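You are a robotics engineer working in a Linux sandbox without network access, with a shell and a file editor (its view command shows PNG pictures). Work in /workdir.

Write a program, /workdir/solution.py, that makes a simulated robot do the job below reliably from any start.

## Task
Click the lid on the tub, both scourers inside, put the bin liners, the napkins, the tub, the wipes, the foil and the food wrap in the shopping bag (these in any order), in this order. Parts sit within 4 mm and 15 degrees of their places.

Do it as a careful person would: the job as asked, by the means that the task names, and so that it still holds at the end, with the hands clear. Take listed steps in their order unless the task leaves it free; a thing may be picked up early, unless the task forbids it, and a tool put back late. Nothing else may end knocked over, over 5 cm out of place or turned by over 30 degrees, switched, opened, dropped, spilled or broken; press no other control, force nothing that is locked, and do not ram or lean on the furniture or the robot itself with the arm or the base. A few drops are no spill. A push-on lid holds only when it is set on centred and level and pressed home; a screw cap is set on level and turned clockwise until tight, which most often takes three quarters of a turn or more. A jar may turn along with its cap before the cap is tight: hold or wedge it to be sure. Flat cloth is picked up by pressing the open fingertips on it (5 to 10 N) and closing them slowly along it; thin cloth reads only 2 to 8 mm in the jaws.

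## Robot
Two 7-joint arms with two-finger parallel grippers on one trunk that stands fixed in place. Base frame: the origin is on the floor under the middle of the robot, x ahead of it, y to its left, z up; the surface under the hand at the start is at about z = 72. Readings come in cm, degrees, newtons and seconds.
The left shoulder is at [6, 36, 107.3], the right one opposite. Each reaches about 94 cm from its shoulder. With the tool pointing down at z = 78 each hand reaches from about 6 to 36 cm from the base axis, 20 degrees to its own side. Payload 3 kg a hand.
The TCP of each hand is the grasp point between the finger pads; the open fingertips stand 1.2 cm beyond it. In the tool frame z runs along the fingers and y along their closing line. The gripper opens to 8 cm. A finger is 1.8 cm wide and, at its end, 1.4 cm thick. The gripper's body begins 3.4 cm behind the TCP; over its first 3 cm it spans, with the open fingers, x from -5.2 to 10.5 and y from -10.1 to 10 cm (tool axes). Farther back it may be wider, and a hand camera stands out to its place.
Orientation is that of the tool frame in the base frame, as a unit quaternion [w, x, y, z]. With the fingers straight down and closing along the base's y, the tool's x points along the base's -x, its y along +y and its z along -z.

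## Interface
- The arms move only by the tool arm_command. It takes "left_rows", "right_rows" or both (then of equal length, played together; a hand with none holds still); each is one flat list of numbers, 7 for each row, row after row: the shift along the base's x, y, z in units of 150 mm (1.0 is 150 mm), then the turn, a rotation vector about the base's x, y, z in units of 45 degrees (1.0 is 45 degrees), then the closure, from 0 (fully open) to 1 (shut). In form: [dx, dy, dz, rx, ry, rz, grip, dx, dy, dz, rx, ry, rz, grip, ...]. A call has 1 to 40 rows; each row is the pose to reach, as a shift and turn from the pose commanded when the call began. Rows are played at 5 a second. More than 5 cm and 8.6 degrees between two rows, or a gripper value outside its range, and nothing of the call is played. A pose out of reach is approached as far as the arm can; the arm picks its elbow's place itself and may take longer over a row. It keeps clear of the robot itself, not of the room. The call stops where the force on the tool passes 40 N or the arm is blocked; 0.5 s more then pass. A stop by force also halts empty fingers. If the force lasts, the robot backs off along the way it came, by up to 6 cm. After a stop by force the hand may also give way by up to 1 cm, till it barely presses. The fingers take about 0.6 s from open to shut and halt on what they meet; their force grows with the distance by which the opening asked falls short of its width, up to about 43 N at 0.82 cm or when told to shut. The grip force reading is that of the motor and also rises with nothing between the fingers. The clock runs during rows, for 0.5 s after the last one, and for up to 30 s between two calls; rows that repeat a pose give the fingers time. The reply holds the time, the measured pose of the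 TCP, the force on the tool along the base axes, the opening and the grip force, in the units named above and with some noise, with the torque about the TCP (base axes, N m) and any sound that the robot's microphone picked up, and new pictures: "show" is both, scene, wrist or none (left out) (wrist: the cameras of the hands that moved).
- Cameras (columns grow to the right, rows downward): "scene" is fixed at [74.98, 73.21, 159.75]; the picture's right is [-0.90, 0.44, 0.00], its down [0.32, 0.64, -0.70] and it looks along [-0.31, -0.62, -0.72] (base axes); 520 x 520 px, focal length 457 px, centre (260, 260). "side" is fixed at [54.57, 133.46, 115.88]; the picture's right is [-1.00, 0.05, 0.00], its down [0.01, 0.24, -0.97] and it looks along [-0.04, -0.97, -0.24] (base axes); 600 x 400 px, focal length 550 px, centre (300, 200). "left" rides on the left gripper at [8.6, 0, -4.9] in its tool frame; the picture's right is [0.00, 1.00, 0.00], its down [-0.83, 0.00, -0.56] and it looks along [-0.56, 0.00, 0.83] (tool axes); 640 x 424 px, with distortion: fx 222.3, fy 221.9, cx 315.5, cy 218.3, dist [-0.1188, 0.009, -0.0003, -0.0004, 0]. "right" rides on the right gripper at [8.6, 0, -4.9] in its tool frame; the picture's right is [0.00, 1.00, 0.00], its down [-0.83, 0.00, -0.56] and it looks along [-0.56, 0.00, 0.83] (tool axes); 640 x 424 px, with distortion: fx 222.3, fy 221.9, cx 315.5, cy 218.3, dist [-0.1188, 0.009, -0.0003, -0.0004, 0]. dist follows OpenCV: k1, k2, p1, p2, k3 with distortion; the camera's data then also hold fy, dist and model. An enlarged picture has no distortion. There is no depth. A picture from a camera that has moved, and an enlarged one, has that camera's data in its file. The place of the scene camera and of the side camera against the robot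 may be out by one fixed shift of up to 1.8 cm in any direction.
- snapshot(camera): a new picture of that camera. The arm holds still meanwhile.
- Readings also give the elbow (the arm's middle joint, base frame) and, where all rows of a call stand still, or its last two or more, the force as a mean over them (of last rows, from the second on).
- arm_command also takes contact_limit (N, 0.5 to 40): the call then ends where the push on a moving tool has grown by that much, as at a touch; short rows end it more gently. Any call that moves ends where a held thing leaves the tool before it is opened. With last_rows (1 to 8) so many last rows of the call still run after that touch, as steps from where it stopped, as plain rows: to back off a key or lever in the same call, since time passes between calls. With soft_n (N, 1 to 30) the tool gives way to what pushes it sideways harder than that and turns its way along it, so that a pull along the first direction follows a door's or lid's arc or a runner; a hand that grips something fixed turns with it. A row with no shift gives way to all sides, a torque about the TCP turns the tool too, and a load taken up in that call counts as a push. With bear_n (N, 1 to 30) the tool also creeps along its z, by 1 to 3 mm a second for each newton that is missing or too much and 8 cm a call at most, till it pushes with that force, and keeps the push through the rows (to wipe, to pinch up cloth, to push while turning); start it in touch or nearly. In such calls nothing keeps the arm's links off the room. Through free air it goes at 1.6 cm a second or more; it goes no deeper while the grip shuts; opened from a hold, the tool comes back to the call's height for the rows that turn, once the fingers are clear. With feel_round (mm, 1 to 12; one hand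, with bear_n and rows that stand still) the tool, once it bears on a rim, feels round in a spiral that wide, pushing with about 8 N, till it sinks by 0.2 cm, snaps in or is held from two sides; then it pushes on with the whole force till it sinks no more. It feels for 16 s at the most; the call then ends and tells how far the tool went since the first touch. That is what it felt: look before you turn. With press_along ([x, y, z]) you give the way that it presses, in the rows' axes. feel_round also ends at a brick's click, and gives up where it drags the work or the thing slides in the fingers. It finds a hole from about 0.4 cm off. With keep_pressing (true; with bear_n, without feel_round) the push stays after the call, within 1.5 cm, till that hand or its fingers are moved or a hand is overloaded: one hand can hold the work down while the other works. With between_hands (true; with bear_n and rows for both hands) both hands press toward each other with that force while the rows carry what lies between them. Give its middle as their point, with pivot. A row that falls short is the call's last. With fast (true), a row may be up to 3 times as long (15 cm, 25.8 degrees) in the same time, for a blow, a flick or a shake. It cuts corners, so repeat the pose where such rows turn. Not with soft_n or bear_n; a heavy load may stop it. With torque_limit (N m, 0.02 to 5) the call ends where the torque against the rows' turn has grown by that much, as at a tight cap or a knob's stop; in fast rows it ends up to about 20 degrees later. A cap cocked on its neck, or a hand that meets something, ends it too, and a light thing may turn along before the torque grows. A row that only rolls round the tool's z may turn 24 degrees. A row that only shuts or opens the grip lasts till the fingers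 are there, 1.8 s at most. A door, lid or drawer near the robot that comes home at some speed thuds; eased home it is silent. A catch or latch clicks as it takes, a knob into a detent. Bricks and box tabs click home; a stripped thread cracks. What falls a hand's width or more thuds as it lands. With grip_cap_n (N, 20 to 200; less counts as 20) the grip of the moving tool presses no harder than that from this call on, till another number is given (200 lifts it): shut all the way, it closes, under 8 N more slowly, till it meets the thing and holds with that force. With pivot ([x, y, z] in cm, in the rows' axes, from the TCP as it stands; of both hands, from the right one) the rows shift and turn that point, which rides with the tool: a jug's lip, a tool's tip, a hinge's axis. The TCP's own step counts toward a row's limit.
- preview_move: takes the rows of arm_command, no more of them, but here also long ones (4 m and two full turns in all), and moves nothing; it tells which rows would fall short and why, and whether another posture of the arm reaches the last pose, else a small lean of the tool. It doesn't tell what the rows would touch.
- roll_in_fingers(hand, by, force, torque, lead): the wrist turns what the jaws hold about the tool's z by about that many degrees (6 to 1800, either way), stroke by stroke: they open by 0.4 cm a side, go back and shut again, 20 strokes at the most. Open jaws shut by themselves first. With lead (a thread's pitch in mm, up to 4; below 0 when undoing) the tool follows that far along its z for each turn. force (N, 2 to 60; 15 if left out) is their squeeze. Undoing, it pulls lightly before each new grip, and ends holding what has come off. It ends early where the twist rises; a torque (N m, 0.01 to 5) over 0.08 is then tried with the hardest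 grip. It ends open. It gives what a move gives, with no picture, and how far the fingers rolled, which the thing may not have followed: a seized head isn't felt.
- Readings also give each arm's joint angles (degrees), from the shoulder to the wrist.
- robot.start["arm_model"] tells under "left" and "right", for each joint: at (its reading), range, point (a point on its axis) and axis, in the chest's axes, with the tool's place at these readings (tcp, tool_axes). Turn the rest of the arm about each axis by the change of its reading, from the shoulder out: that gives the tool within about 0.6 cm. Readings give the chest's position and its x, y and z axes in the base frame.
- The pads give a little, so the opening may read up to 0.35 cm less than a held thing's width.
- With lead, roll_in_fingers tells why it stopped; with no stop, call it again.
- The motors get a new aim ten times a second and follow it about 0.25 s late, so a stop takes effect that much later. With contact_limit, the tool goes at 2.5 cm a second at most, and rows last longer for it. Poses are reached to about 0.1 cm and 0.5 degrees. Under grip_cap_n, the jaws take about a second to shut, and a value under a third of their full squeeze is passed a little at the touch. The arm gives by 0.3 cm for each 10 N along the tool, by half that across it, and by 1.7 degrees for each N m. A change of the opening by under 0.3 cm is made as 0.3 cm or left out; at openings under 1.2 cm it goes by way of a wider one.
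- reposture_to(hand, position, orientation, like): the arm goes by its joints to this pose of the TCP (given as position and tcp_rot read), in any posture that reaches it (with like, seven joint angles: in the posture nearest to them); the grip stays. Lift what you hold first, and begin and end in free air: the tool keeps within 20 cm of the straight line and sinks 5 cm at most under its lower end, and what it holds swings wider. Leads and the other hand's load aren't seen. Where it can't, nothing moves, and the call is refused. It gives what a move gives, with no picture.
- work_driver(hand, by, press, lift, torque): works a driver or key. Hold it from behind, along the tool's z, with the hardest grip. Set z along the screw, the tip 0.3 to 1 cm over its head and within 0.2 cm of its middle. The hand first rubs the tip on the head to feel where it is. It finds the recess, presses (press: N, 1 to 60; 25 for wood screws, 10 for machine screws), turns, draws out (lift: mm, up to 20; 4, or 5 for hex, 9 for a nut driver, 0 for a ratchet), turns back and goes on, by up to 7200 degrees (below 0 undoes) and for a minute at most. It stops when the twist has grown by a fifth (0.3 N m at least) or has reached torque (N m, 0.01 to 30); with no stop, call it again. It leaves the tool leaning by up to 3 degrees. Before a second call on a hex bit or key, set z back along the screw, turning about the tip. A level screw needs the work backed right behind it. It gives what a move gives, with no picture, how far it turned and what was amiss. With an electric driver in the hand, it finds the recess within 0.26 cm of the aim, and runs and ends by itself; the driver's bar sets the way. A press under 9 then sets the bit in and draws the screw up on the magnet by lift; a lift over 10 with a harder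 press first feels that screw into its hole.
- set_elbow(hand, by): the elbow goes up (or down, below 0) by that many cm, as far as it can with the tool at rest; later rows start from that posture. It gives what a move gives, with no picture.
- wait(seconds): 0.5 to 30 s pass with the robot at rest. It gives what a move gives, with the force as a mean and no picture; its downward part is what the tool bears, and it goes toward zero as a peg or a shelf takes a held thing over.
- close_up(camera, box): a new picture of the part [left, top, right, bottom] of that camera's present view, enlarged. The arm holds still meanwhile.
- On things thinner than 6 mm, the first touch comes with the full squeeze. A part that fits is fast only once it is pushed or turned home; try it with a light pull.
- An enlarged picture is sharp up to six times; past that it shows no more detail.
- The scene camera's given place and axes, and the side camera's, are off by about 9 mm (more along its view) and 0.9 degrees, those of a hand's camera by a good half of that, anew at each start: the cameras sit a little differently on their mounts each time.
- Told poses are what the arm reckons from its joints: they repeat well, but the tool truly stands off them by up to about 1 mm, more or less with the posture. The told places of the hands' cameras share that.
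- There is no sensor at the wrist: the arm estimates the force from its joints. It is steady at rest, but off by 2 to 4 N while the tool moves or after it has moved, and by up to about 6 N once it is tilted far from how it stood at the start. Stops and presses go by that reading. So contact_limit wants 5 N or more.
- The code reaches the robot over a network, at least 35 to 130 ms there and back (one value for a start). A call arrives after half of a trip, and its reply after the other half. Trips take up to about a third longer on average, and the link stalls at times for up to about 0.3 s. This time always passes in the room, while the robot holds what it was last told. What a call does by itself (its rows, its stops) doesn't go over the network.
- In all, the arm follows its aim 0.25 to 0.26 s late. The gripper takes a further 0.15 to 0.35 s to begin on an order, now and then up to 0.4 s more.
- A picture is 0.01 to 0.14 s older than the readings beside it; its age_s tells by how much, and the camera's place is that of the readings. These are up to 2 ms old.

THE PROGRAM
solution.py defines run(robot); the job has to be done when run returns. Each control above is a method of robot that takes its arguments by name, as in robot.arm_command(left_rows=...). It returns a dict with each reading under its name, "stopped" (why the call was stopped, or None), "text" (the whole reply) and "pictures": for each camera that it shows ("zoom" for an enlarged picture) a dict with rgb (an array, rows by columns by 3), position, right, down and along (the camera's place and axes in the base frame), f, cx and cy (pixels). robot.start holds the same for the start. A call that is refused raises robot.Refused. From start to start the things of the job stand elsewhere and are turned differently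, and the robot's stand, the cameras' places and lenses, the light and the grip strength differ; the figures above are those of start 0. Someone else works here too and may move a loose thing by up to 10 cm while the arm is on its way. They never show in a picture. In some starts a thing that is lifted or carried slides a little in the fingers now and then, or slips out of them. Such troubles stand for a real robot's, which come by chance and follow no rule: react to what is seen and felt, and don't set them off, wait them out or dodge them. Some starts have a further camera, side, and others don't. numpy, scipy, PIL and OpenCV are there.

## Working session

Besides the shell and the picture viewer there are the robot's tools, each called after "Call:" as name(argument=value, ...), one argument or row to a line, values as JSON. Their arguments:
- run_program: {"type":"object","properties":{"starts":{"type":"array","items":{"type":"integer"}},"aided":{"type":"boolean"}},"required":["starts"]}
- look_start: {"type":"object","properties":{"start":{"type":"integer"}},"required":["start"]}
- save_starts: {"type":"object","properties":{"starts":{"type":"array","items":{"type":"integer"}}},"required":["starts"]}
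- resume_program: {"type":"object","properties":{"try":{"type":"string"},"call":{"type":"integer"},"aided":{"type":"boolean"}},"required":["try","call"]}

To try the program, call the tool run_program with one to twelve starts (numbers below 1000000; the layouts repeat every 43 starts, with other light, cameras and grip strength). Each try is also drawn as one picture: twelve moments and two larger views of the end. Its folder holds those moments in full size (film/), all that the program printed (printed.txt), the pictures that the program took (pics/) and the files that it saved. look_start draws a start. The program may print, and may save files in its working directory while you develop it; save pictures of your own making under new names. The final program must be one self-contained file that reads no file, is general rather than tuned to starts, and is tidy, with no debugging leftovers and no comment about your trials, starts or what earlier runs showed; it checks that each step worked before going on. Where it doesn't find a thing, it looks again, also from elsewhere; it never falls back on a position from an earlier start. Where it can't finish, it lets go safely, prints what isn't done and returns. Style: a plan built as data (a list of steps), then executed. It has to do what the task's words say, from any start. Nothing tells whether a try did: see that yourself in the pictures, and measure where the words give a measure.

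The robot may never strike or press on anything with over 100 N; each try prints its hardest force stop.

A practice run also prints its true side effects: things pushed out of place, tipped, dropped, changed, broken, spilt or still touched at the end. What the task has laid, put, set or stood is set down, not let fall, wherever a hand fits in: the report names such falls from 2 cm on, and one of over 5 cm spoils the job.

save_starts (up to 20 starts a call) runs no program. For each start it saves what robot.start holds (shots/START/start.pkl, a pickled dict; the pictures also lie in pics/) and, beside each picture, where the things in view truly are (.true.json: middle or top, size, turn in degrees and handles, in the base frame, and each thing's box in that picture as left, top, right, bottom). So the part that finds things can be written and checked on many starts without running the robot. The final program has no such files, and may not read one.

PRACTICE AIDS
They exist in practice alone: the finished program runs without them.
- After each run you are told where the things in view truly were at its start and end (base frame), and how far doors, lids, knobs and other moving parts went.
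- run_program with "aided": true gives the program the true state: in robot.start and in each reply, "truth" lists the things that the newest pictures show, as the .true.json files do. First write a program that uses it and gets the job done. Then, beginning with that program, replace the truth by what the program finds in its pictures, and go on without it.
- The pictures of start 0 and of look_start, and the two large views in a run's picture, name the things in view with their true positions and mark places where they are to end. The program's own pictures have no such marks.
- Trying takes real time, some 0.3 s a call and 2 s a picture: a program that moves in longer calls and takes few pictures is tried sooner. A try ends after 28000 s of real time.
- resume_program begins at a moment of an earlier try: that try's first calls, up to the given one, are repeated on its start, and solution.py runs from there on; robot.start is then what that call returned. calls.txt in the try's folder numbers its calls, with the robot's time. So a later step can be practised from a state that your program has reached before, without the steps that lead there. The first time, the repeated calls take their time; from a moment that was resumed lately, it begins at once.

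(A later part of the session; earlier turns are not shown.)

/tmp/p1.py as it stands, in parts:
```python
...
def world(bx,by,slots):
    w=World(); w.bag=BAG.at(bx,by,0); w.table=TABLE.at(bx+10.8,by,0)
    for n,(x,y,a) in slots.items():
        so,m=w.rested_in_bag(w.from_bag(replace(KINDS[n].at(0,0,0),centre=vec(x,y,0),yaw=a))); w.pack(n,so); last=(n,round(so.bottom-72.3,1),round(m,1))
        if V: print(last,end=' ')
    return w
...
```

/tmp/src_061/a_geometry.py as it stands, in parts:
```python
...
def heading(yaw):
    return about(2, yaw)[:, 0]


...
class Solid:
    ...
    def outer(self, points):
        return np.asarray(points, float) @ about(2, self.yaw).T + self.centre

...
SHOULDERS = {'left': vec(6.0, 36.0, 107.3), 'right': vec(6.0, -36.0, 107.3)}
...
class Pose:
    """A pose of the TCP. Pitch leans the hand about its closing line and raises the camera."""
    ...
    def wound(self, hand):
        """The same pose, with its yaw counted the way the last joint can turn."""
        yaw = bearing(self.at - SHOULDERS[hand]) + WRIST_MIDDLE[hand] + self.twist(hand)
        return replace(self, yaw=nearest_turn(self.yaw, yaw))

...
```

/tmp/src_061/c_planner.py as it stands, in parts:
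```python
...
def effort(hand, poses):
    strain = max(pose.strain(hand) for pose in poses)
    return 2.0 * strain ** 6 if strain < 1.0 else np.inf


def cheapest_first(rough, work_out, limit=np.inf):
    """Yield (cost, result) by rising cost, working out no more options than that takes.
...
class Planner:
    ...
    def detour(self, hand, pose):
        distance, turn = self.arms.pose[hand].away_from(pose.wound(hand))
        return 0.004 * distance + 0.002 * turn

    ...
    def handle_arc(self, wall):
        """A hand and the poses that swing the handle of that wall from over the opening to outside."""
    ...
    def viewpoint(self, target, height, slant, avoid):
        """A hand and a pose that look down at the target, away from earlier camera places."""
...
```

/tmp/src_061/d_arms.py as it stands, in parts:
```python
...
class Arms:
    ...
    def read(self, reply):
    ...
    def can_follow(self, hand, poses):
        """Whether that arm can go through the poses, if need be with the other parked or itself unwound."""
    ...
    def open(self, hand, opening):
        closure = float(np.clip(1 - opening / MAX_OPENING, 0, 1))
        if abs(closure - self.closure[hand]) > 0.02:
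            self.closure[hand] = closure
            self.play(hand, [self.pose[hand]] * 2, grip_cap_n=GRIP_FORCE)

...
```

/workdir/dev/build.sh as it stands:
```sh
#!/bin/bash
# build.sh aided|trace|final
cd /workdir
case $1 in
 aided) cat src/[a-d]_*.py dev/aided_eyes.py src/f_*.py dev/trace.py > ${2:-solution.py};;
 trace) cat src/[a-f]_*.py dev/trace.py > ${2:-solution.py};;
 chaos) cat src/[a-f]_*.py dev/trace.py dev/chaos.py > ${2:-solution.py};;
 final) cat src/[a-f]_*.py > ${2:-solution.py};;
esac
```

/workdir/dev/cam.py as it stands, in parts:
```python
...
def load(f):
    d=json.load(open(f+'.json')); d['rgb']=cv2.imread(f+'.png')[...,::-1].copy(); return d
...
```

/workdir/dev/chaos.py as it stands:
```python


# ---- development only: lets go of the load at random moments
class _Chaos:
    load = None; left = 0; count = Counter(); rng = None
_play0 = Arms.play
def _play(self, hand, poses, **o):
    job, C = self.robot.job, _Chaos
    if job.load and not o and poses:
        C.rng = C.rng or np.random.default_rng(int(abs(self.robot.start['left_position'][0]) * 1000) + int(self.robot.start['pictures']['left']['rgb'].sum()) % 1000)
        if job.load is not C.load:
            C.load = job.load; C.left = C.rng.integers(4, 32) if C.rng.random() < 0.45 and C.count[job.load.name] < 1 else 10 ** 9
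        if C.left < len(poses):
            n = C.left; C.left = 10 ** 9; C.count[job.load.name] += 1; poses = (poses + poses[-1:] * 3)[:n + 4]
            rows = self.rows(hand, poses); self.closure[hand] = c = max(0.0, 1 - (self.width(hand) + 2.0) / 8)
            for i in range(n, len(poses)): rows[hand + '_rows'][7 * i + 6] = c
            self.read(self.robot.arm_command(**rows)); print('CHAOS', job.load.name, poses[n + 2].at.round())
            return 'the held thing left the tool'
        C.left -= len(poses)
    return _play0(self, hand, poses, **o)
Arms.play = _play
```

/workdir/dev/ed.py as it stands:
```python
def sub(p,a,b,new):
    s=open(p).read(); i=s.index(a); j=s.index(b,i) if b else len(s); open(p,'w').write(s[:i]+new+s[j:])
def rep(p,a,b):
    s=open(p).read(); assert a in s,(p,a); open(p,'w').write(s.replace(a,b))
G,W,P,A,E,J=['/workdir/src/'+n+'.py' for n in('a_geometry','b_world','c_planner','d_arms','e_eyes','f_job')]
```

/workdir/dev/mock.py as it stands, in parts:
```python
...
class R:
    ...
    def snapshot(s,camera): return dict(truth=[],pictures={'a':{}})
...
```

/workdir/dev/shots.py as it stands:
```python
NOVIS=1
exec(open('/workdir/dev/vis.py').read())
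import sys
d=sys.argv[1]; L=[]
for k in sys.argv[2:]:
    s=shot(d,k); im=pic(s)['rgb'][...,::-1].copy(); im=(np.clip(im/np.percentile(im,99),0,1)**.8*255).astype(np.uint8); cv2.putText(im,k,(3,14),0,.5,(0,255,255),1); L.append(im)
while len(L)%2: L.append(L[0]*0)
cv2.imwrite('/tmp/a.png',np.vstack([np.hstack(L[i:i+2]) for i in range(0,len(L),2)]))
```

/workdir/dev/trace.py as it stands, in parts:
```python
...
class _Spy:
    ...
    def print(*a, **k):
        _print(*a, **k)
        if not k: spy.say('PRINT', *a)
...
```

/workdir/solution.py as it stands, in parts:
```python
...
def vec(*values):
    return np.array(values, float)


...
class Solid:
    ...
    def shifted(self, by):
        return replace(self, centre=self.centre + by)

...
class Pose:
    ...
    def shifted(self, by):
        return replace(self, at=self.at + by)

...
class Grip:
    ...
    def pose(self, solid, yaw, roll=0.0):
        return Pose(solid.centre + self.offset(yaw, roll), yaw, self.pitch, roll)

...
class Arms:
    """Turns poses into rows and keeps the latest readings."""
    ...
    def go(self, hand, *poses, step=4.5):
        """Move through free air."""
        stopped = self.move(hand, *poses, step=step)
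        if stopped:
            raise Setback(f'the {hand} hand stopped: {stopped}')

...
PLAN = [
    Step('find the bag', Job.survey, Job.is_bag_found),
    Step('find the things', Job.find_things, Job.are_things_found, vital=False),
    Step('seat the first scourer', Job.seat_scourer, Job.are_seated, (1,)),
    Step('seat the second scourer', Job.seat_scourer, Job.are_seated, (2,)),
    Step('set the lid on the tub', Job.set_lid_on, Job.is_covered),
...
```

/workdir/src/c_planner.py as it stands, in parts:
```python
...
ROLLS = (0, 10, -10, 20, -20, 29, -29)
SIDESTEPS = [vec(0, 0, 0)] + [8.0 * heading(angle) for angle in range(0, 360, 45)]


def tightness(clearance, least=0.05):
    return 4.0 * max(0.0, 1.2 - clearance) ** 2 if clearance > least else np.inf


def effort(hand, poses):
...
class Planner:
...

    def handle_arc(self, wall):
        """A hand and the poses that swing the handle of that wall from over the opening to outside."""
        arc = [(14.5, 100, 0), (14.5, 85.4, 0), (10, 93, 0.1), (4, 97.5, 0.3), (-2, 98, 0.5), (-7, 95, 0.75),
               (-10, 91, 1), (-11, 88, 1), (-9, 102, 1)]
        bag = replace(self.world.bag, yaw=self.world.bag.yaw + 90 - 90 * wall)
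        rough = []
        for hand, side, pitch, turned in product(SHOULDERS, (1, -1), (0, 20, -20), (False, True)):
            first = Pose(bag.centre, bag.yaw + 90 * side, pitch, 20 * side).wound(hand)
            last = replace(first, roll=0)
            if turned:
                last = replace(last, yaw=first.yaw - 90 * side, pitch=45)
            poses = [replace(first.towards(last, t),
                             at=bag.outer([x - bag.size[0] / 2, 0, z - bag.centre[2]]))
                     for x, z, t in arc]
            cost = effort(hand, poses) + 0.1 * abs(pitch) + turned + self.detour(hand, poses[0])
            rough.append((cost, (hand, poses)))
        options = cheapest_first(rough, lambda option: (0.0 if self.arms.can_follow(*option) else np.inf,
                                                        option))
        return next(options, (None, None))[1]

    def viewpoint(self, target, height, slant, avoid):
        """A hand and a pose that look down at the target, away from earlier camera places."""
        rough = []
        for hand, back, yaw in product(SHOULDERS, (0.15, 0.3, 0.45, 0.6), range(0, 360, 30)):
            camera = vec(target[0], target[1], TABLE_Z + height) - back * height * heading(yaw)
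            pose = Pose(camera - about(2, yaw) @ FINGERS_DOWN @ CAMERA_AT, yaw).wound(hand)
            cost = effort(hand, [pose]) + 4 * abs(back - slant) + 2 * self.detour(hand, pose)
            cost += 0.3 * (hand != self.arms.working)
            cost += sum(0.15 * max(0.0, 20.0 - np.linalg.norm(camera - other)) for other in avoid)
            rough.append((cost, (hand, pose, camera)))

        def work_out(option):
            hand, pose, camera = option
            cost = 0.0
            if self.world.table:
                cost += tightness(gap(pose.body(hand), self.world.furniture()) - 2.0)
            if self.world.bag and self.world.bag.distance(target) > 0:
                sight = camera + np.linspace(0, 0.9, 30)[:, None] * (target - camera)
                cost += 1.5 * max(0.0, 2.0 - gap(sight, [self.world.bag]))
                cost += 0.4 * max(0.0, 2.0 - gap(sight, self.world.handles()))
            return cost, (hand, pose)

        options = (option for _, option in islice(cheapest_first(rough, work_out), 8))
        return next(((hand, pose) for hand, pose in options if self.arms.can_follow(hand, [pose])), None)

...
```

```bash
cd /workdir; ls runs/063_start96/film runs/063_start96/ | head -40; grep -A12 "handle_arc" runs/053_start53/log.txt | cut -c1-200 | head -12; python3 dev/shots.py 063_96 149 160; python3 - <<'E'
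from PIL import Image
import glob
a=Image.open('/tmp/a.png'); F=sorted(glob.glob('/workdir/runs/063_start96/film/*'))
print(F)
E
```

```text
runs/063_start96/:
calls.txt
film
film.png
log.txt
pics
printed.txt
shots.pkl
solution.py

runs/063_start96/film:
00_0s.png
01_23s.png
02_48s.png
03_78s.png
04_102s.png
05_129s.png
06_161s.png
07_202s.png
08_256s.png
09_339s.png
10_422s.png
11_515s.png
#154 t=193.6 handle_arc 0.0s left [45.4 35.9 85.4] y-90 p0 r-20 [19.9 35.8 88. ] y0 p45 r0
#155 t=198.1 l 15 [45.46, 35.92, 99.97] F [0.0, 0.1, 1.7] w 7.98 ff 0.0 q [46, -13, -45, 138, -9, 72, -82] 
#156 t=199.9 l 2 [45.46, 35.9, 99.96] F [0.4, 0.1, 1.7] w 5.66 ff 0.0 q [46, -13, -45, 138, -9, 72, -82] 
#157 t=201.8 l 7 [45.43, 35.88, 85.36] F [-0.3, 0.0, 1.3] w 5.66 ff 0.0 q [49, 12, -47, 143, 11, 49, -98] 
#158 t=205.1 l 4 [45.45, 35.91, 85.36] F [-0.3, 0.0, 1.1] w 0.0 ff 0.0 q [49, 12, -47, 143, 11, 49, -98] 
#159 t=210.3 l 23 [19.85, 35.79, 88.05] F [-1.0, -0.9, 2.4] w 0.0 ff 0.4 q [24, -20, -27, 172, -8, 71, 7] 
#160 t=211.9 l 2 [19.84, 35.79, 88.07] F [-1.0, -1.1, 2.4] w 7.93 ff 0.1 q [24, -20, -27, 172, -8, 71, 7] 
#161 t=213.9 l 7 [21.94, 35.78, 101.98] F [-2.4, -1.5, 0.1] w 7.93 ff 0.0 q [22, -39, -22, 160, -6, 101, 12] 
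#162 t=213.9 viewpoint 0.0s left [ 43.8  35.9 112.1] y0 p0 r0
#163 t=216.2 l 8 [43.78, 35.89, 112.06] F [0.6, -0.9, 1.2] w 7.93 ff 0.1 q [25, -34, -21, 142, -13, 72, 12] 
#164 t=216.2 seen 0.5s bag (41.9,35.9,0) d0.30 e0.89!!  droop [] 
#164 t=216.2 ===== put_in_bag ['food wrap']
['/workdir/runs/063_start96/film/00_0s.png', '/workdir/runs/063_start96/film/01_23s.png', '/workdir/runs/063_start96/film/02_48s.png', '/workdir/runs/063_start96/film/03_78s.png', '/workdir/runs/063_start96/film/04_102s.png', '/workdir/runs/063_start96/film/05_129s.png', '/workdir/runs/063_start96/film/06_161s.png', '/workdir/runs/063_start96/film/07_202s.png', '/workdir/runs/063_start96/film/08_256s.png', '/workdir/runs/063_start96/film/09_339s.png', '/workdir/runs/063_start96/film/10_422s.png', '/workdir/runs/063_start96/film/11_515s.png']
```

View /tmp/a.png

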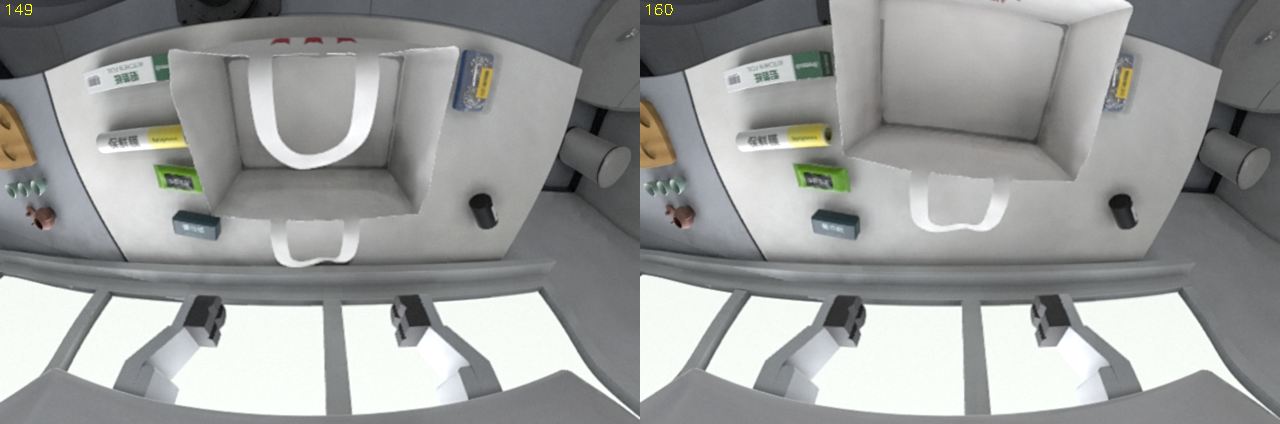

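```bash
cd /workdir; python3 - <<'E'
from PIL import Image
ims=[Image.open(f'/workdir/runs/063_start96/film/{n}.png').crop((110,130,450,470)).resize((510,510),Image.LANCZOS) for n in ('06_161s','07_202s','08_256s')]
o=Image.new('RGB',(1530,510))
for i,x in enumerate(ims): o.paste(x,(510*i,0))
o.point(lambda v:min(255,int(255*(v/200)**.8))).save('/tmp/a.png')
E
```

```text
(no output)
```

View /tmp/a.png

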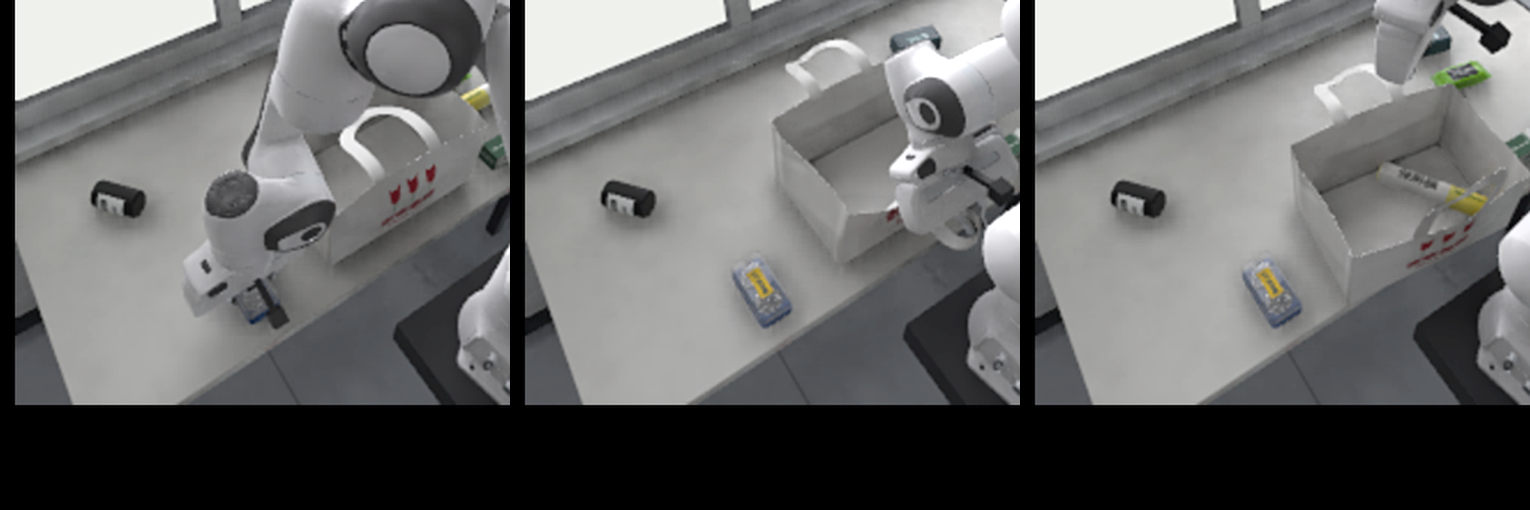

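```bash
cd /workdir; dev/build.sh final; cat >> solution.py <<'E'

def run(robot):
    from PIL import Image
    arms = Arms(robot); hand='left'; arms.closure[hand]=1.0; arms.working=hand
    L=[]
    def shot():
        r=robot.snapshot(camera=hand); a=r['pictures'][hand]['rgb']
        b=robot.close_up(camera='scene',box=[260,200,460,400])['pictures']['zoom']['rgb']
        L.append(np.hstack([cv2.resize(a,(453,300)),cv2.resize(b,(300,300))]))
        print(arms.pose[hand].at,[t['centre'] for t in r.get('truth',[]) if t['name']=='shopping bag'])
    shot()
    arms.open(hand,8.0); shot()
    p=arms.pose[hand]
    for k in (0.25,0.5,0.75,1.0):
        arms.go(hand,p.shifted(k*vec(2,0,14)),step=2.5); shot()
    Image.fromarray(np.vstack([np.hstack(L[i:i+2]) for i in (0,2,4)])).save('seq.png')
E
```

```text
(no output)
```

Call:
resume_program(
  try="063_start96",
  call=155,
  aided=true,
)

```text
start 96: the program ran to its end; ended at 210 s after 17 calls; force stops 0; side effects: none; picture: runs/064_start96/film.png
truly, at the start (base frame, cm): tub middle [38.7, 65.8, 73.0], turned -15.0 degrees; steel scourer middle [50.7, 72.9, 73.7], turned 163.0 degrees; steel scourer middle [41.0, 56.9, 73.7], turned 24.0 degrees; tub lid middle [63.4, 48.4, 73.4], turned 69.0 degrees; bin liners middle [61.8, 77.6, 74.6], turned 129.0 degrees; shopping bag middle [42.4, 36.0, 79.2]; napkins middle [65.8, 6.8, 74.1], turned 78.0 degrees; wipes middle [53.5, 6.9, 73.6], turned 171.0 degrees; foil middle [31.5, 3.5, 74.1], turned -91.0 degrees; food wrap middle [43.9, 1.0, 74.1], turned -1.0 degrees
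truly, at the end (base frame, cm): tub middle [33.9, 65.6, 73.0], turned 1.0 degrees; steel scourer middle [36.5, 65.6, 74.1], turned 170.0 degrees; steel scourer middle [31.5, 65.5, 74.1], turned 112.0 degrees; tub lid middle [33.9, 65.6, 74.9], turned 1.0 degrees; bin liners middle [61.8, 77.6, 74.6], turned 129.0 degrees; shopping bag middle [41.7, 36.0, 79.2]; napkins middle [65.8, 6.8, 74.1], turned 78.0 degrees; wipes middle [53.5, 6.9, 73.6], turned 171.0 degrees; foil middle [31.5, 3.5, 74.1], turned -91.0 degrees; food wrap middle [43.9, 1.0, 74.1], turned -1.0 degrees
[19.43 35.69 88.03] [[41.8, 35.9, 79.2]]
[19.44 35.69 88.05] [[41.9, 36.0, 79.3]]
[19.97 35.75 91.6 ] [[41.9, 36.0, 79.4]]
[20.39 35.64 95.01] [[41.9, 36.0, 79.4]]
[20.99 35.67 98.59] [[41.8, 36.0, 79.5]]
[ 21.46  35.76 102.11] [[41.7, 36.0, 79.2]]
```

View /workdir/runs/064_start96/seq.png

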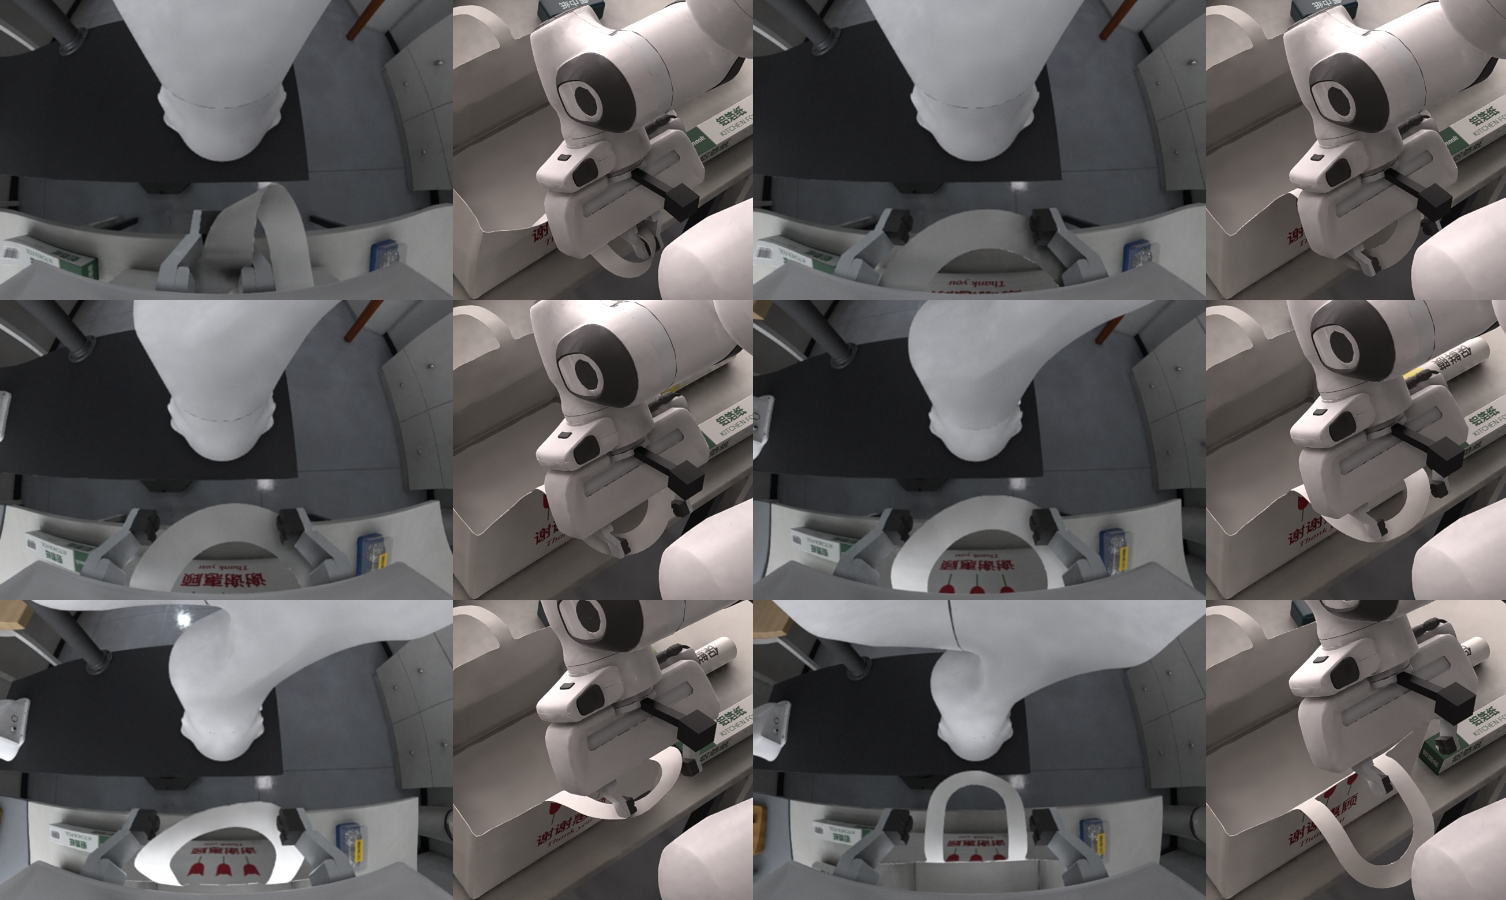

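```bash
cd /workdir; dev/build.sh final; cat >> solution.py <<'E'

def run(robot):
    from PIL import Image
    arms = Arms(robot); hand='left'; arms.closure[hand]=1.0; arms.working=hand
    L=[]
    def shot():
        a=robot.close_up(camera=hand,box=[200,244,520,424])['pictures']['zoom']['rgb']
        b=robot.close_up(camera='scene',box=[350,290,450,390])['pictures']['zoom']['rgb']
        L.append(np.hstack([cv2.resize(a,(480,270)),cv2.resize(b,(270,270))]))
    shot()
    arms.open(hand,3.0); shot()
    arms.open(hand,8.0); shot()
    p=arms.pose[hand]
    for d in (vec(1,0,1)*1.5,vec(1,0,1)*3,vec(1,0,1)*5):
        arms.go(hand,p.shifted(d),step=2.5); shot()
    Image.fromarray(np.vstack([np.hstack(L[i:i+2]) for i in (0,2,4)])).point(lambda v:min(255,int(255*(v/200)**.8))).save('seq.png')
E
```

```text
(no output)
```

Call:
resume_program(
  try="063_start96",
  call=155,
  aided=true,
)

```text
start 96: the program ran to its end; ended at 210 s after 17 calls; force stops 0; side effects: shop bag is still touched; picture: runs/065_start96/film.png
truly, at the start (base frame, cm): tub middle [38.7, 65.8, 73.0], turned -15.0 degrees; steel scourer middle [50.7, 72.9, 73.7], turned 163.0 degrees; steel scourer middle [41.0, 56.9, 73.7], turned 24.0 degrees; tub lid middle [63.4, 48.4, 73.4], turned 69.0 degrees; bin liners middle [61.8, 77.6, 74.6], turned 129.0 degrees; shopping bag middle [42.4, 36.0, 79.2]; napkins middle [65.8, 6.8, 74.1], turned 78.0 degrees; wipes middle [53.5, 6.9, 73.6], turned 171.0 degrees; foil middle [31.5, 3.5, 74.1], turned -91.0 degrees; food wrap middle [43.9, 1.0, 74.1], turned -1.0 degrees
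truly, at the end (base frame, cm): tub middle [33.9, 65.6, 73.0], turned 1.0 degrees; steel scourer middle [36.5, 65.6, 74.1], turned 170.0 degrees; steel scourer middle [31.5, 65.5, 74.1], turned 112.0 degrees; tub lid middle [33.9, 65.6, 74.9], turned 1.0 degrees; bin liners middle [61.8, 77.6, 74.6], turned 129.0 degrees; shopping bag middle [42.2, 36.1, 79.4]; napkins middle [65.8, 6.8, 74.1], turned 78.0 degrees; wipes middle [53.5, 6.9, 73.6], turned 171.0 degrees; foil middle [31.5, 3.5, 74.1], turned -91.0 degrees; food wrap middle [43.9, 1.0, 74.1], turned -1.0 degrees
```

View /workdir/runs/065_start96/seq.png

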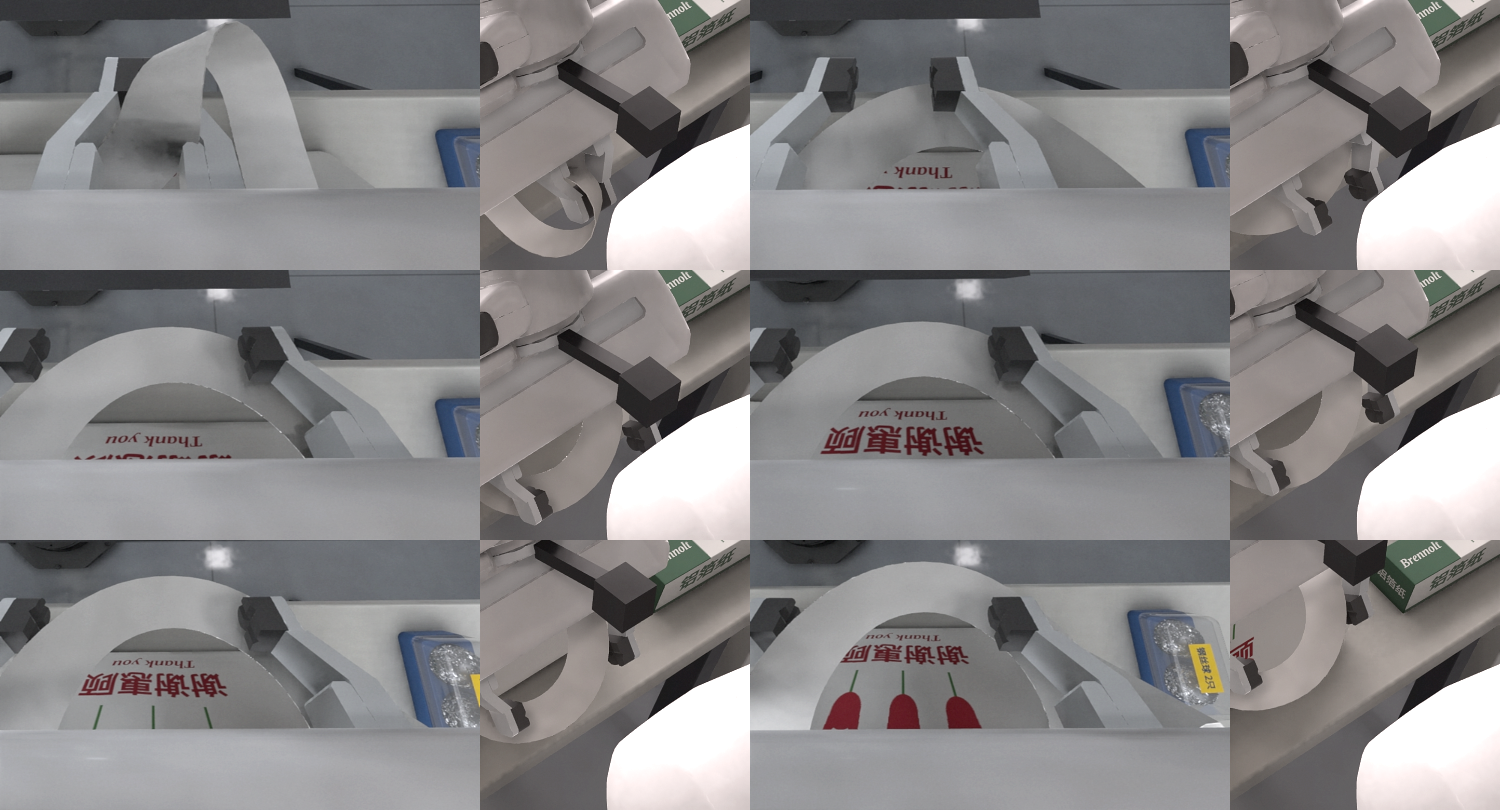

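```bash
cd /workdir; python3 - <<'E'
exec(open('/workdir/dev/ed.py').read())
sub(P,"    def handle_arc(self, wall):","    def viewpoint(",'''    def handle_arc(self, wall):
        """A hand and the poses that swing the handle of that wall from over the opening to outside."""
        bag = replace(self.world.bag, yaw=self.world.bag.yaw + 90 - 90 * wall)
        rough = []
        for hand, side, pitch, (cost, ending) in product(SHOULDERS, (1, -1), (0, 20, -20), enumerate(HANDLE_ENDINGS)):
            start = Pose(bag.centre, bag.yaw + 90 * side, pitch, 20 * side).wound(hand)
            poses = [replace(start, at=bag.outer([x - bag.size[0] / 2, 0, z - bag.centre[2]]), roll=lean * side)
                     for x, z, lean in HANDLE_LIFT + ending]
            rough.append((cost + effort(hand, poses) + 0.1 * abs(pitch) + self.detour(hand, poses[0]), (hand, poses)))
        options = (option for _, option in cheapest_first(rough, lambda option: (0.0, option)))
        return next((option for option in options if self.arms.can_follow(*option)), None)

''')
rep(P,'''SIDESTEPS = [vec(0, 0, 0)] + [8.0 * heading(angle) for angle in range(0, 360, 45)]
''','''SIDESTEPS = [vec(0, 0, 0)] + [8.0 * heading(angle) for angle in range(0, 360, 45)]
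# The way of the fingers that fold a handle out: distance inside its wall, height and lean of the hand.
# Close to the shoulder the hand has to lean, and so to end higher. It must not turn: a twisted strap snags.
HANDLE_LIFT = [(14.5, 100, 20), (14.5, 85.4, 20), (10, 93, 18)]
HANDLE_ENDINGS = ([(4, 97.5, 14), (-2, 98, 10), (-7, 95, 5), (-10, 91, 0), (-11, 88, 0), (-9, 102, 0)],
                  [(4, 97.5, 22), (-2, 98, 30), (-6.5, 96.8, 37), (-10, 94.5, 42), (-5, 102, 42)])
''')
E
grep -n "fold_handle_out" -A4 runs/063_start102/log.txt runs/063_start103/log.txt | grep seen | cut -c1-100
python3 dev/resume.py 063_96 149 pass "fold the handles out of the way"
```

```text
resume at 149 fold_handle_out [] load None
```

Call:
resume_program(
  try="063_start96",
  call=149,
  aided=true,
)

```text
start 96: the program ran to its end; ended at 213 s after 15 calls; force stops 0; side effects: none; picture: runs/066_start96/film.png
truly, at the start (base frame, cm): tub middle [38.7, 65.8, 73.0], turned -15.0 degrees; steel scourer middle [50.7, 72.9, 73.7], turned 163.0 degrees; steel scourer middle [41.0, 56.9, 73.7], turned 24.0 degrees; tub lid middle [63.4, 48.4, 73.4], turned 69.0 degrees; bin liners middle [61.8, 77.6, 74.6], turned 129.0 degrees; shopping bag middle [42.4, 36.0, 79.2]; napkins middle [65.8, 6.8, 74.1], turned 78.0 degrees; wipes middle [53.5, 6.9, 73.6], turned 171.0 degrees; foil middle [31.5, 3.5, 74.1], turned -91.0 degrees; food wrap middle [43.9, 1.0, 74.1], turned -1.0 degrees
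truly, at the end (base frame, cm): tub middle [33.9, 65.6, 73.0], turned 1.0 degrees; steel scourer middle [36.5, 65.6, 74.1], turned 170.0 degrees; steel scourer middle [31.5, 65.5, 74.1], turned 112.0 degrees; tub lid middle [33.9, 65.6, 74.9], turned 1.0 degrees; bin liners middle [61.8, 77.6, 74.6], turned 129.0 degrees; shopping bag middle [41.7, 36.0, 79.3]; napkins middle [65.8, 6.8, 74.1], turned 78.0 degrees; wipes middle [53.5, 6.9, 73.6], turned 171.0 degrees; foil middle [31.5, 3.5, 74.1], turned -91.0 degrees; food wrap middle [43.9, 1.0, 74.1], turned -1.0 degrees
Done.
end 212.8
```

```bash
cd /workdir; cut -c1-220 runs/066_start96/log.txt
```

```text
#0 t=0 ===== fold_handle_out []
#1 t=0 viewpoint 0.0s left [ 43.1  35.8 112.1] y0 p0 r0
#2 t=186.6 l 1 [43.07, 35.84, 112.18] F [-1.6, -0.5, 0.3] w 8.0 ff 0.1 q [9, -34, -7, 144, -4, 70, 4] 
#3 t=186.6 seen 1.0s bin line (61.4,77.1,38) d0.44 e0.60; bag (41.5,35.9,0) d0.30 e0.21  droop [1] 
#4 t=186.6 handle_arc 0.0s left [45.  35.9 85.4] y-90 p0 r-20 [20.5 35.8 94.5] y-90 p0 r-42
#5 t=191.3 l 15 [45.04, 35.88, 99.93] F [-0.1, 1.6, 1.3] w 8.0 ff 0.1 q [27, -11, -26, 138, -4, 72, -86] 
#6 t=192.9 l 2 [45.02, 35.88, 99.94] F [-0.3, 1.6, 1.2] w 5.6 ff 0.1 q [27, -11, -26, 138, -4, 72, -86] 
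#7 t=194.8 l 7 [45.01, 35.98, 85.45] F [-2.3, 0.1, 1.4] w 5.6 ff 0.1 q [26, 8, -26, 144, 5, 49, -93] 
#8 t=198.0 l 4 [45.04, 35.99, 85.45] F [-2.0, 0.0, 1.4] w 0.02 ff 0.2 q [26, 8, -26, 144, 5, 49, -93] 
#9 t=202.4 l 19 [20.48, 35.87, 94.48] F [-1.2, 1.7, 1.7] w 0.02 ff 0.1 q [22, -36, -25, 170, -9, 86, -79] 
#10 t=204.4 l 2 [20.49, 35.85, 94.48] F [-1.7, 1.2, 1.2] w 8.0 ff 0.0 q [22, -36, -25, 170, -9, 86, -79] 
#11 t=206.0 l 5 [25.52, 35.86, 101.99] F [-1.4, 0.9, 0.7] w 8.0 ff 0.1 q [24, -34, -23, 156, -6, 97, -79] 
#12 t=206.0 viewpoint 0.0s left [ 41.5  34.1 112.1] y-90 p0 r0
#13 t=208.1 l 7 [41.52, 34.02, 112.16] F [-1.4, 1.6, -0.6] w 8.0 ff 0.0 q [24, -38, -18, 145, -12, 73, -76] 
#14 t=208.1 seen 1.3s napkins (66.0,7.2,78) d0.35 e0.49; bag (41.6,36.4,0) d0.30 e0.73  droop [] 
#14 t=208.1 ===== withdraw []
#15 t=212.8 l 14 [31.99, 47.99, 133.91] F [-1.5, 0.9, -1.3] w 8.0 ff 0.1 q [-5, -43, -10, 116, -7, 106, -15] 
#15 t=212.8 PRINT Done.
```

```bash
cd /workdir; dev/build.sh trace; cat >> solution.py <<'E'
HANDLE_ENDINGS = HANDLE_ENDINGS[1:]
_open0 = Arms.open
def _open(self, hand, o):
    was = self.closure[hand]; _open0(self, hand, o)
    if was == 1.0:
        p = self.pose[hand]
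        b = lambda: [t['centre'] for t in self.robot.snapshot(camera=hand)['truth'] if t['name'] == 'shopping bag']
        a = b(); self.go(hand, p.shifted(vec(2.5, 0, 3.7))); print(hand, p.at, 'opened', a, 'half up', b())
Arms.open = _open
PLAN[:] = [PLAN[0], PLAN[6]]
E
python3 - <<'E'
import pickle,glob,re,numpy as np
for d in sorted(glob.glob('/workdir/runs/0[4-9]*')):
    if '/061' in d: continue
    try: S=pickle.load(open(d+'/shots.pkl','rb')); L=open(d+'/log.txt').read()
    except Exception: continue
    last={}
    for i,s in enumerate(S):
        for t in s['truth'] or []:
            n=t['name']
            if n=='steel scourer': continue
            c=np.array(t['centre'])
            if n in last:
                c0,j=last[n]
                if 2<np.linalg.norm(c-c0) and abs(c[2]-c0[2])<.15 and c[2]<75.5 and not any(x['load'] for x in S[j:i+1]):
                    seg=L[L.index(f"#{S[j]['n']} "):L.index(f"#{s['n']} ")]
                    if 'shove' in seg or 'click_lid' in s['step'] or 'slipped' in seg or 'left the tool' in seg or 'shove' in L[max(0,L.index(f"#{S[j]['n']} ")-300):L.index(f"#{S[j]['n']} ")]: continue
                    print(d[14:].replace('start',''),n,round(np.linalg.norm(c-c0),1),'dist before',round(np.linalg.norm(S[j]['pose']['at']-c0),1),'after',round(np.linalg.norm(s['pose']['at']-c0),1),'t',S[j]['t'],s['t'],s['step'][:22],re.findall('Setback: (.{22})',seg))
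            last[n]=c,i
E
```

```text
041_1 tasting cup 8.0 dist before 35.2 after 35.2 t 401.0 401.0 put_in_bag ['wipes'] []
041_5 tasting cup 8.0 dist before 37.0 after 37.0 t 424.7 424.7 put_in_bag ['wipes'] []
041_5 tasting cup 8.0 dist before 43.2 after 36.7 t 424.7 426.7 put_in_bag ['wipes'] []
041_5 tasting cup 8.0 dist before 29.2 after 29.2 t 426.7 426.7 put_in_bag ['wipes'] []
041_5 tasting cup 8.0 dist before 36.7 after 36.7 t 426.7 426.7 put_in_bag ['wipes'] []
041_6 tasting cup 8.0 dist before 35.3 after 35.3 t 405.9 405.9 put_in_bag ['wipes'] []
042_12 tasting cup 8.0 dist before 32.8 after 32.8 t 425.7 425.7 put_in_bag ['wipes'] []
042_13 tasting cup 8.0 dist before 32.9 after 32.9 t 459.9 459.9 put_in_bag ['wipes'] []
042_15 wipes 5.2 dist before 24.4 after 7.7 t 396.7 399.3 put_in_bag ['wipes'] []
042_15 wipes 2.7 dist before 9.4 after 7.7 t 399.3 401.6 put_in_bag ['wipes'] []
042_17 foil 3.5 dist before 24.2 after 8.6 t 262.9 265.7 put_in_bag ['food wrap []
042_17 foil 2.4 dist before 10.4 after 12.2 t 265.7 273.9 put_in_bag ['food wrap []
042_7 tasting cup 8.0 dist before 37.0 after 37.0 t 454.2 454.2 put_in_bag ['wipes'] []
042_9 tasting cup 8.0 dist before 31.2 after 31.2 t 595.9 595.9 put_in_bag ['food wrap []
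045_19 tasting cup 8.0 dist before 36.7 after 36.7 t 210.8 210.8 put_in_bag ['food wrap []
045_20 tub 9.9 dist before 8.0 after 25.0 t 28.1 44.3 recover [] ['the fingers missed the']
045_20 tasting cup 8.0 dist before 32.3 after 32.3 t 353.4 353.4 put_in_bag ['wipes'] []
045_21 tasting cup 8.0 dist before 34.1 after 34.1 t 362.9 362.9 put_in_bag ['wipes'] []
045_9 tasting cup 8.0 dist before 31.2 after 31.2 t 237.4 237.4 put_in_bag ['food wrap []
048_19 tasting cup 8.0 dist before 36.7 after 36.7 t 197.8 197.8 put_in_bag ['food wrap []
048_23 tasting cup 8.0 dist before 34.1 after 34.1 t 344.6 344.6 put_in_bag ['wipes'] []
048_25 tasting cup 8.0 dist before 37.3 after 37.3 t 307.6 307.6 put_in_bag ['wipes'] []
048_25 tasting cup 8.0 dist before 43.7 after 37.0 t 307.6 309.9 put_in_bag ['wipes'] []
048_25 tasting cup 8.0 dist before 29.2 after 29.2 t 309.9 309.9 put_in_bag ['wipes'] []
048_25 tasting cup 8.0 dist before 37.0 after 37.0 t 309.9 309.9 put_in_bag ['wipes'] []
048_29 tasting cup 8.0 dist before 38.2 after 38.2 t 367.0 367.0 put_in_bag ['wipes'] []
048_29 tasting cup 8.0 dist before 44.7 after 37.9 t 367.0 369.4 put_in_bag ['wipes'] []
048_29 tasting cup 8.0 dist before 30.1 after 30.1 t 369.4 369.4 put_in_bag ['wipes'] []
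052_24 tub lid 5.9 dist before 24.1 after 8.0 t 91.2 95.9 set_lid_on [] []
052_24 tub lid 2.3 dist before 9.8 after 8.0 t 95.9 98.4 set_lid_on [] []
052_24 tasting cup 8.0 dist before 37.1 after 37.1 t 430.4 430.4 put_in_bag ['wipes'] []
052_24 tasting cup 8.0 dist before 44.0 after 43.9 t 430.4 433.3 put_in_bag ['wipes'] []
052_24 tasting cup 8.0 dist before 37.0 after 37.0 t 433.3 433.3 put_in_bag ['wipes'] []
053_43 wipes 9.9 dist before 7.6 after 24.4 t 329.5 345.8 recover [] ['the fingers missed the']
053_44 tasting cup 8.0 dist before 35.0 after 35.0 t 327.5 327.5 put_in_bag ['wipes'] []
053_48 tasting cup 8.0 dist before 37.2 after 37.2 t 360.2 360.2 put_in_bag ['wipes'] []
053_48 tasting cup 8.0 dist before 43.4 after 36.9 t 360.2 362.6 put_in_bag ['wipes'] []
053_48 tasting cup 8.0 dist before 29.3 after 29.3 t 362.6 362.6 put_in_bag ['wipes'] []
053_48 tasting cup 8.0 dist before 36.9 after 36.9 t 362.6 362.6 put_in_bag ['wipes'] []
053_49 tasting cup 8.0 dist before 35.2 after 35.2 t 332.3 332.3 put_in_bag ['wipes'] []
053_50 tasting cup 8.0 dist before 36.6 after 36.6 t 374.0 374.0 put_in_bag ['wipes'] []
053_52 tasting cup 8.0 dist before 38.4 after 38.4 t 235.3 235.3 put_in_bag ['food wrap []
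053_52 tasting cup 8.0 dist before 44.8 after 38.7 t 235.3 238.3 put_in_bag ['food wrap []
053_52 tasting cup 8.0 dist before 31.0 after 31.0 t 238.3 238.3 put_in_bag ['food wrap []
054_55 tub 10.0 dist before 7.9 after 25.0 t 34.1 51.6 recover [] ['the fingers missed the']
054_55 tasting cup 8.0 dist before 33.7 after 33.7 t 367.1 367.1 put_in_bag ['wipes'] []
054_56 tasting cup 8.0 dist before 32.7 after 32.7 t 361.3 361.3 put_in_bag ['wipes'] []
054_59 foil 6.1 dist before 8.4 after 23.9 t 391.7 402.5 recover [] ['the fingers met someth', 'the right hand stopped']
054_60 tasting cup 8.0 dist before 34.1 after 34.1 t 395.8 395.8 put_in_bag ['wipes'] []
054_62 tasting cup 8.0 dist before 36.5 after 36.5 t 179.9 179.9 put_in_bag ['food wrap []
054_63 tasting cup 8.0 dist before 33.1 after 33.1 t 390.4 390.4 put_in_bag ['wipes'] []
054_64 tasting cup 8.0 dist before 34.4 after 34.4 t 392.8 392.8 put_in_bag ['wipes'] []
054_66 tasting cup 8.0 dist before 40.6 after 40.6 t 397.8 397.8 put_in_bag ['foil'] []
054_66 tasting cup 8.0 dist before 43.7 after 43.7 t 397.8 449.3 put_in_bag ['foil'] ['the foil is not to be ']
054_66 tasting cup 8.0 dist before 38.8 after 38.8 t 449.3 449.3 put_in_bag ['foil'] []
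054_66 tasting cup 8.0 dist before 43.7 after 44.5 t 449.3 462.0 put_in_bag ['foil'] []
054_66 tasting cup 8.0 dist before 39.9 after 39.9 t 462.0 462.0 put_in_bag ['foil'] []
054_66 tasting cup 8.0 dist before 44.5 after 50.9 t 462.0 514.0 put_in_bag ['foil'] ['the foil is not to be ']
054_66 tasting cup 8.0 dist before 37.2 after 37.2 t 516.9 516.9 put_in_bag ['foil'] []
054_66 tasting cup 8.0 dist before 42.9 after 48.0 t 516.9 526.5 put_in_bag ['wipes'] ['the foil is not to be ']
054_66 tasting cup 8.0 dist before 34.2 after 34.2 t 528.9 528.9 put_in_bag ['wipes'] []
056_66 tasting cup 8.0 dist before 34.2 after 34.2 t 404.7 404.7 put_in_bag ['wipes'] []
060_61 bin liners 4.7 dist before 37.2 after 45.1 t 260.1 265.9 put_in_bag ['bin liner []
063_103 foil 9.9 dist before 8.9 after 24.0 t 371.2 381.1 recover [] ['the fingers met someth']
063_103 tasting cup 8.0 dist before 34.9 after 34.9 t 385.7 385.7 put_in_bag ['foil'] []
063_103 tasting cup 8.0 dist before 34.2 after 34.2 t 425.4 425.4 put_in_bag ['wipes'] []
063_104 tasting cup 8.0 dist before 36.8 after 36.8 t 308.4 308.4 put_in_bag ['wipes'] []
063_105 tasting cup 8.0 dist before 36.6 after 36.6 t 187.1 187.1 put_in_bag ['food wrap []
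063_105 foil 5.5 dist before 24.0 after 8.3 t 276.7 279.1 put_in_bag ['foil'] []
063_106 tasting cup 8.0 dist before 32.5 after 32.5 t 366.1 366.1 put_in_bag ['wipes'] []
063_107 tasting cup 8.0 dist before 34.2 after 34.2 t 390.6 390.6 put_in_bag ['wipes'] []
063_96 napkins 9.8 dist before 7.9 after 23.9 t 398.1 413.0 recover [] ['the fingers missed the']
063_98 tasting cup 8.0 dist before 33.7 after 33.7 t 387.5 387.5 put_in_bag ['wipes'] []
063_99 foil 8.5 dist before 8.4 after 24.0 t 319.6 330.1 recover [] ['the fingers met someth']
063_99 tasting cup 8.0 dist before 33.0 after 33.0 t 376.7 376.7 put_in_bag ['wipes'] []
```

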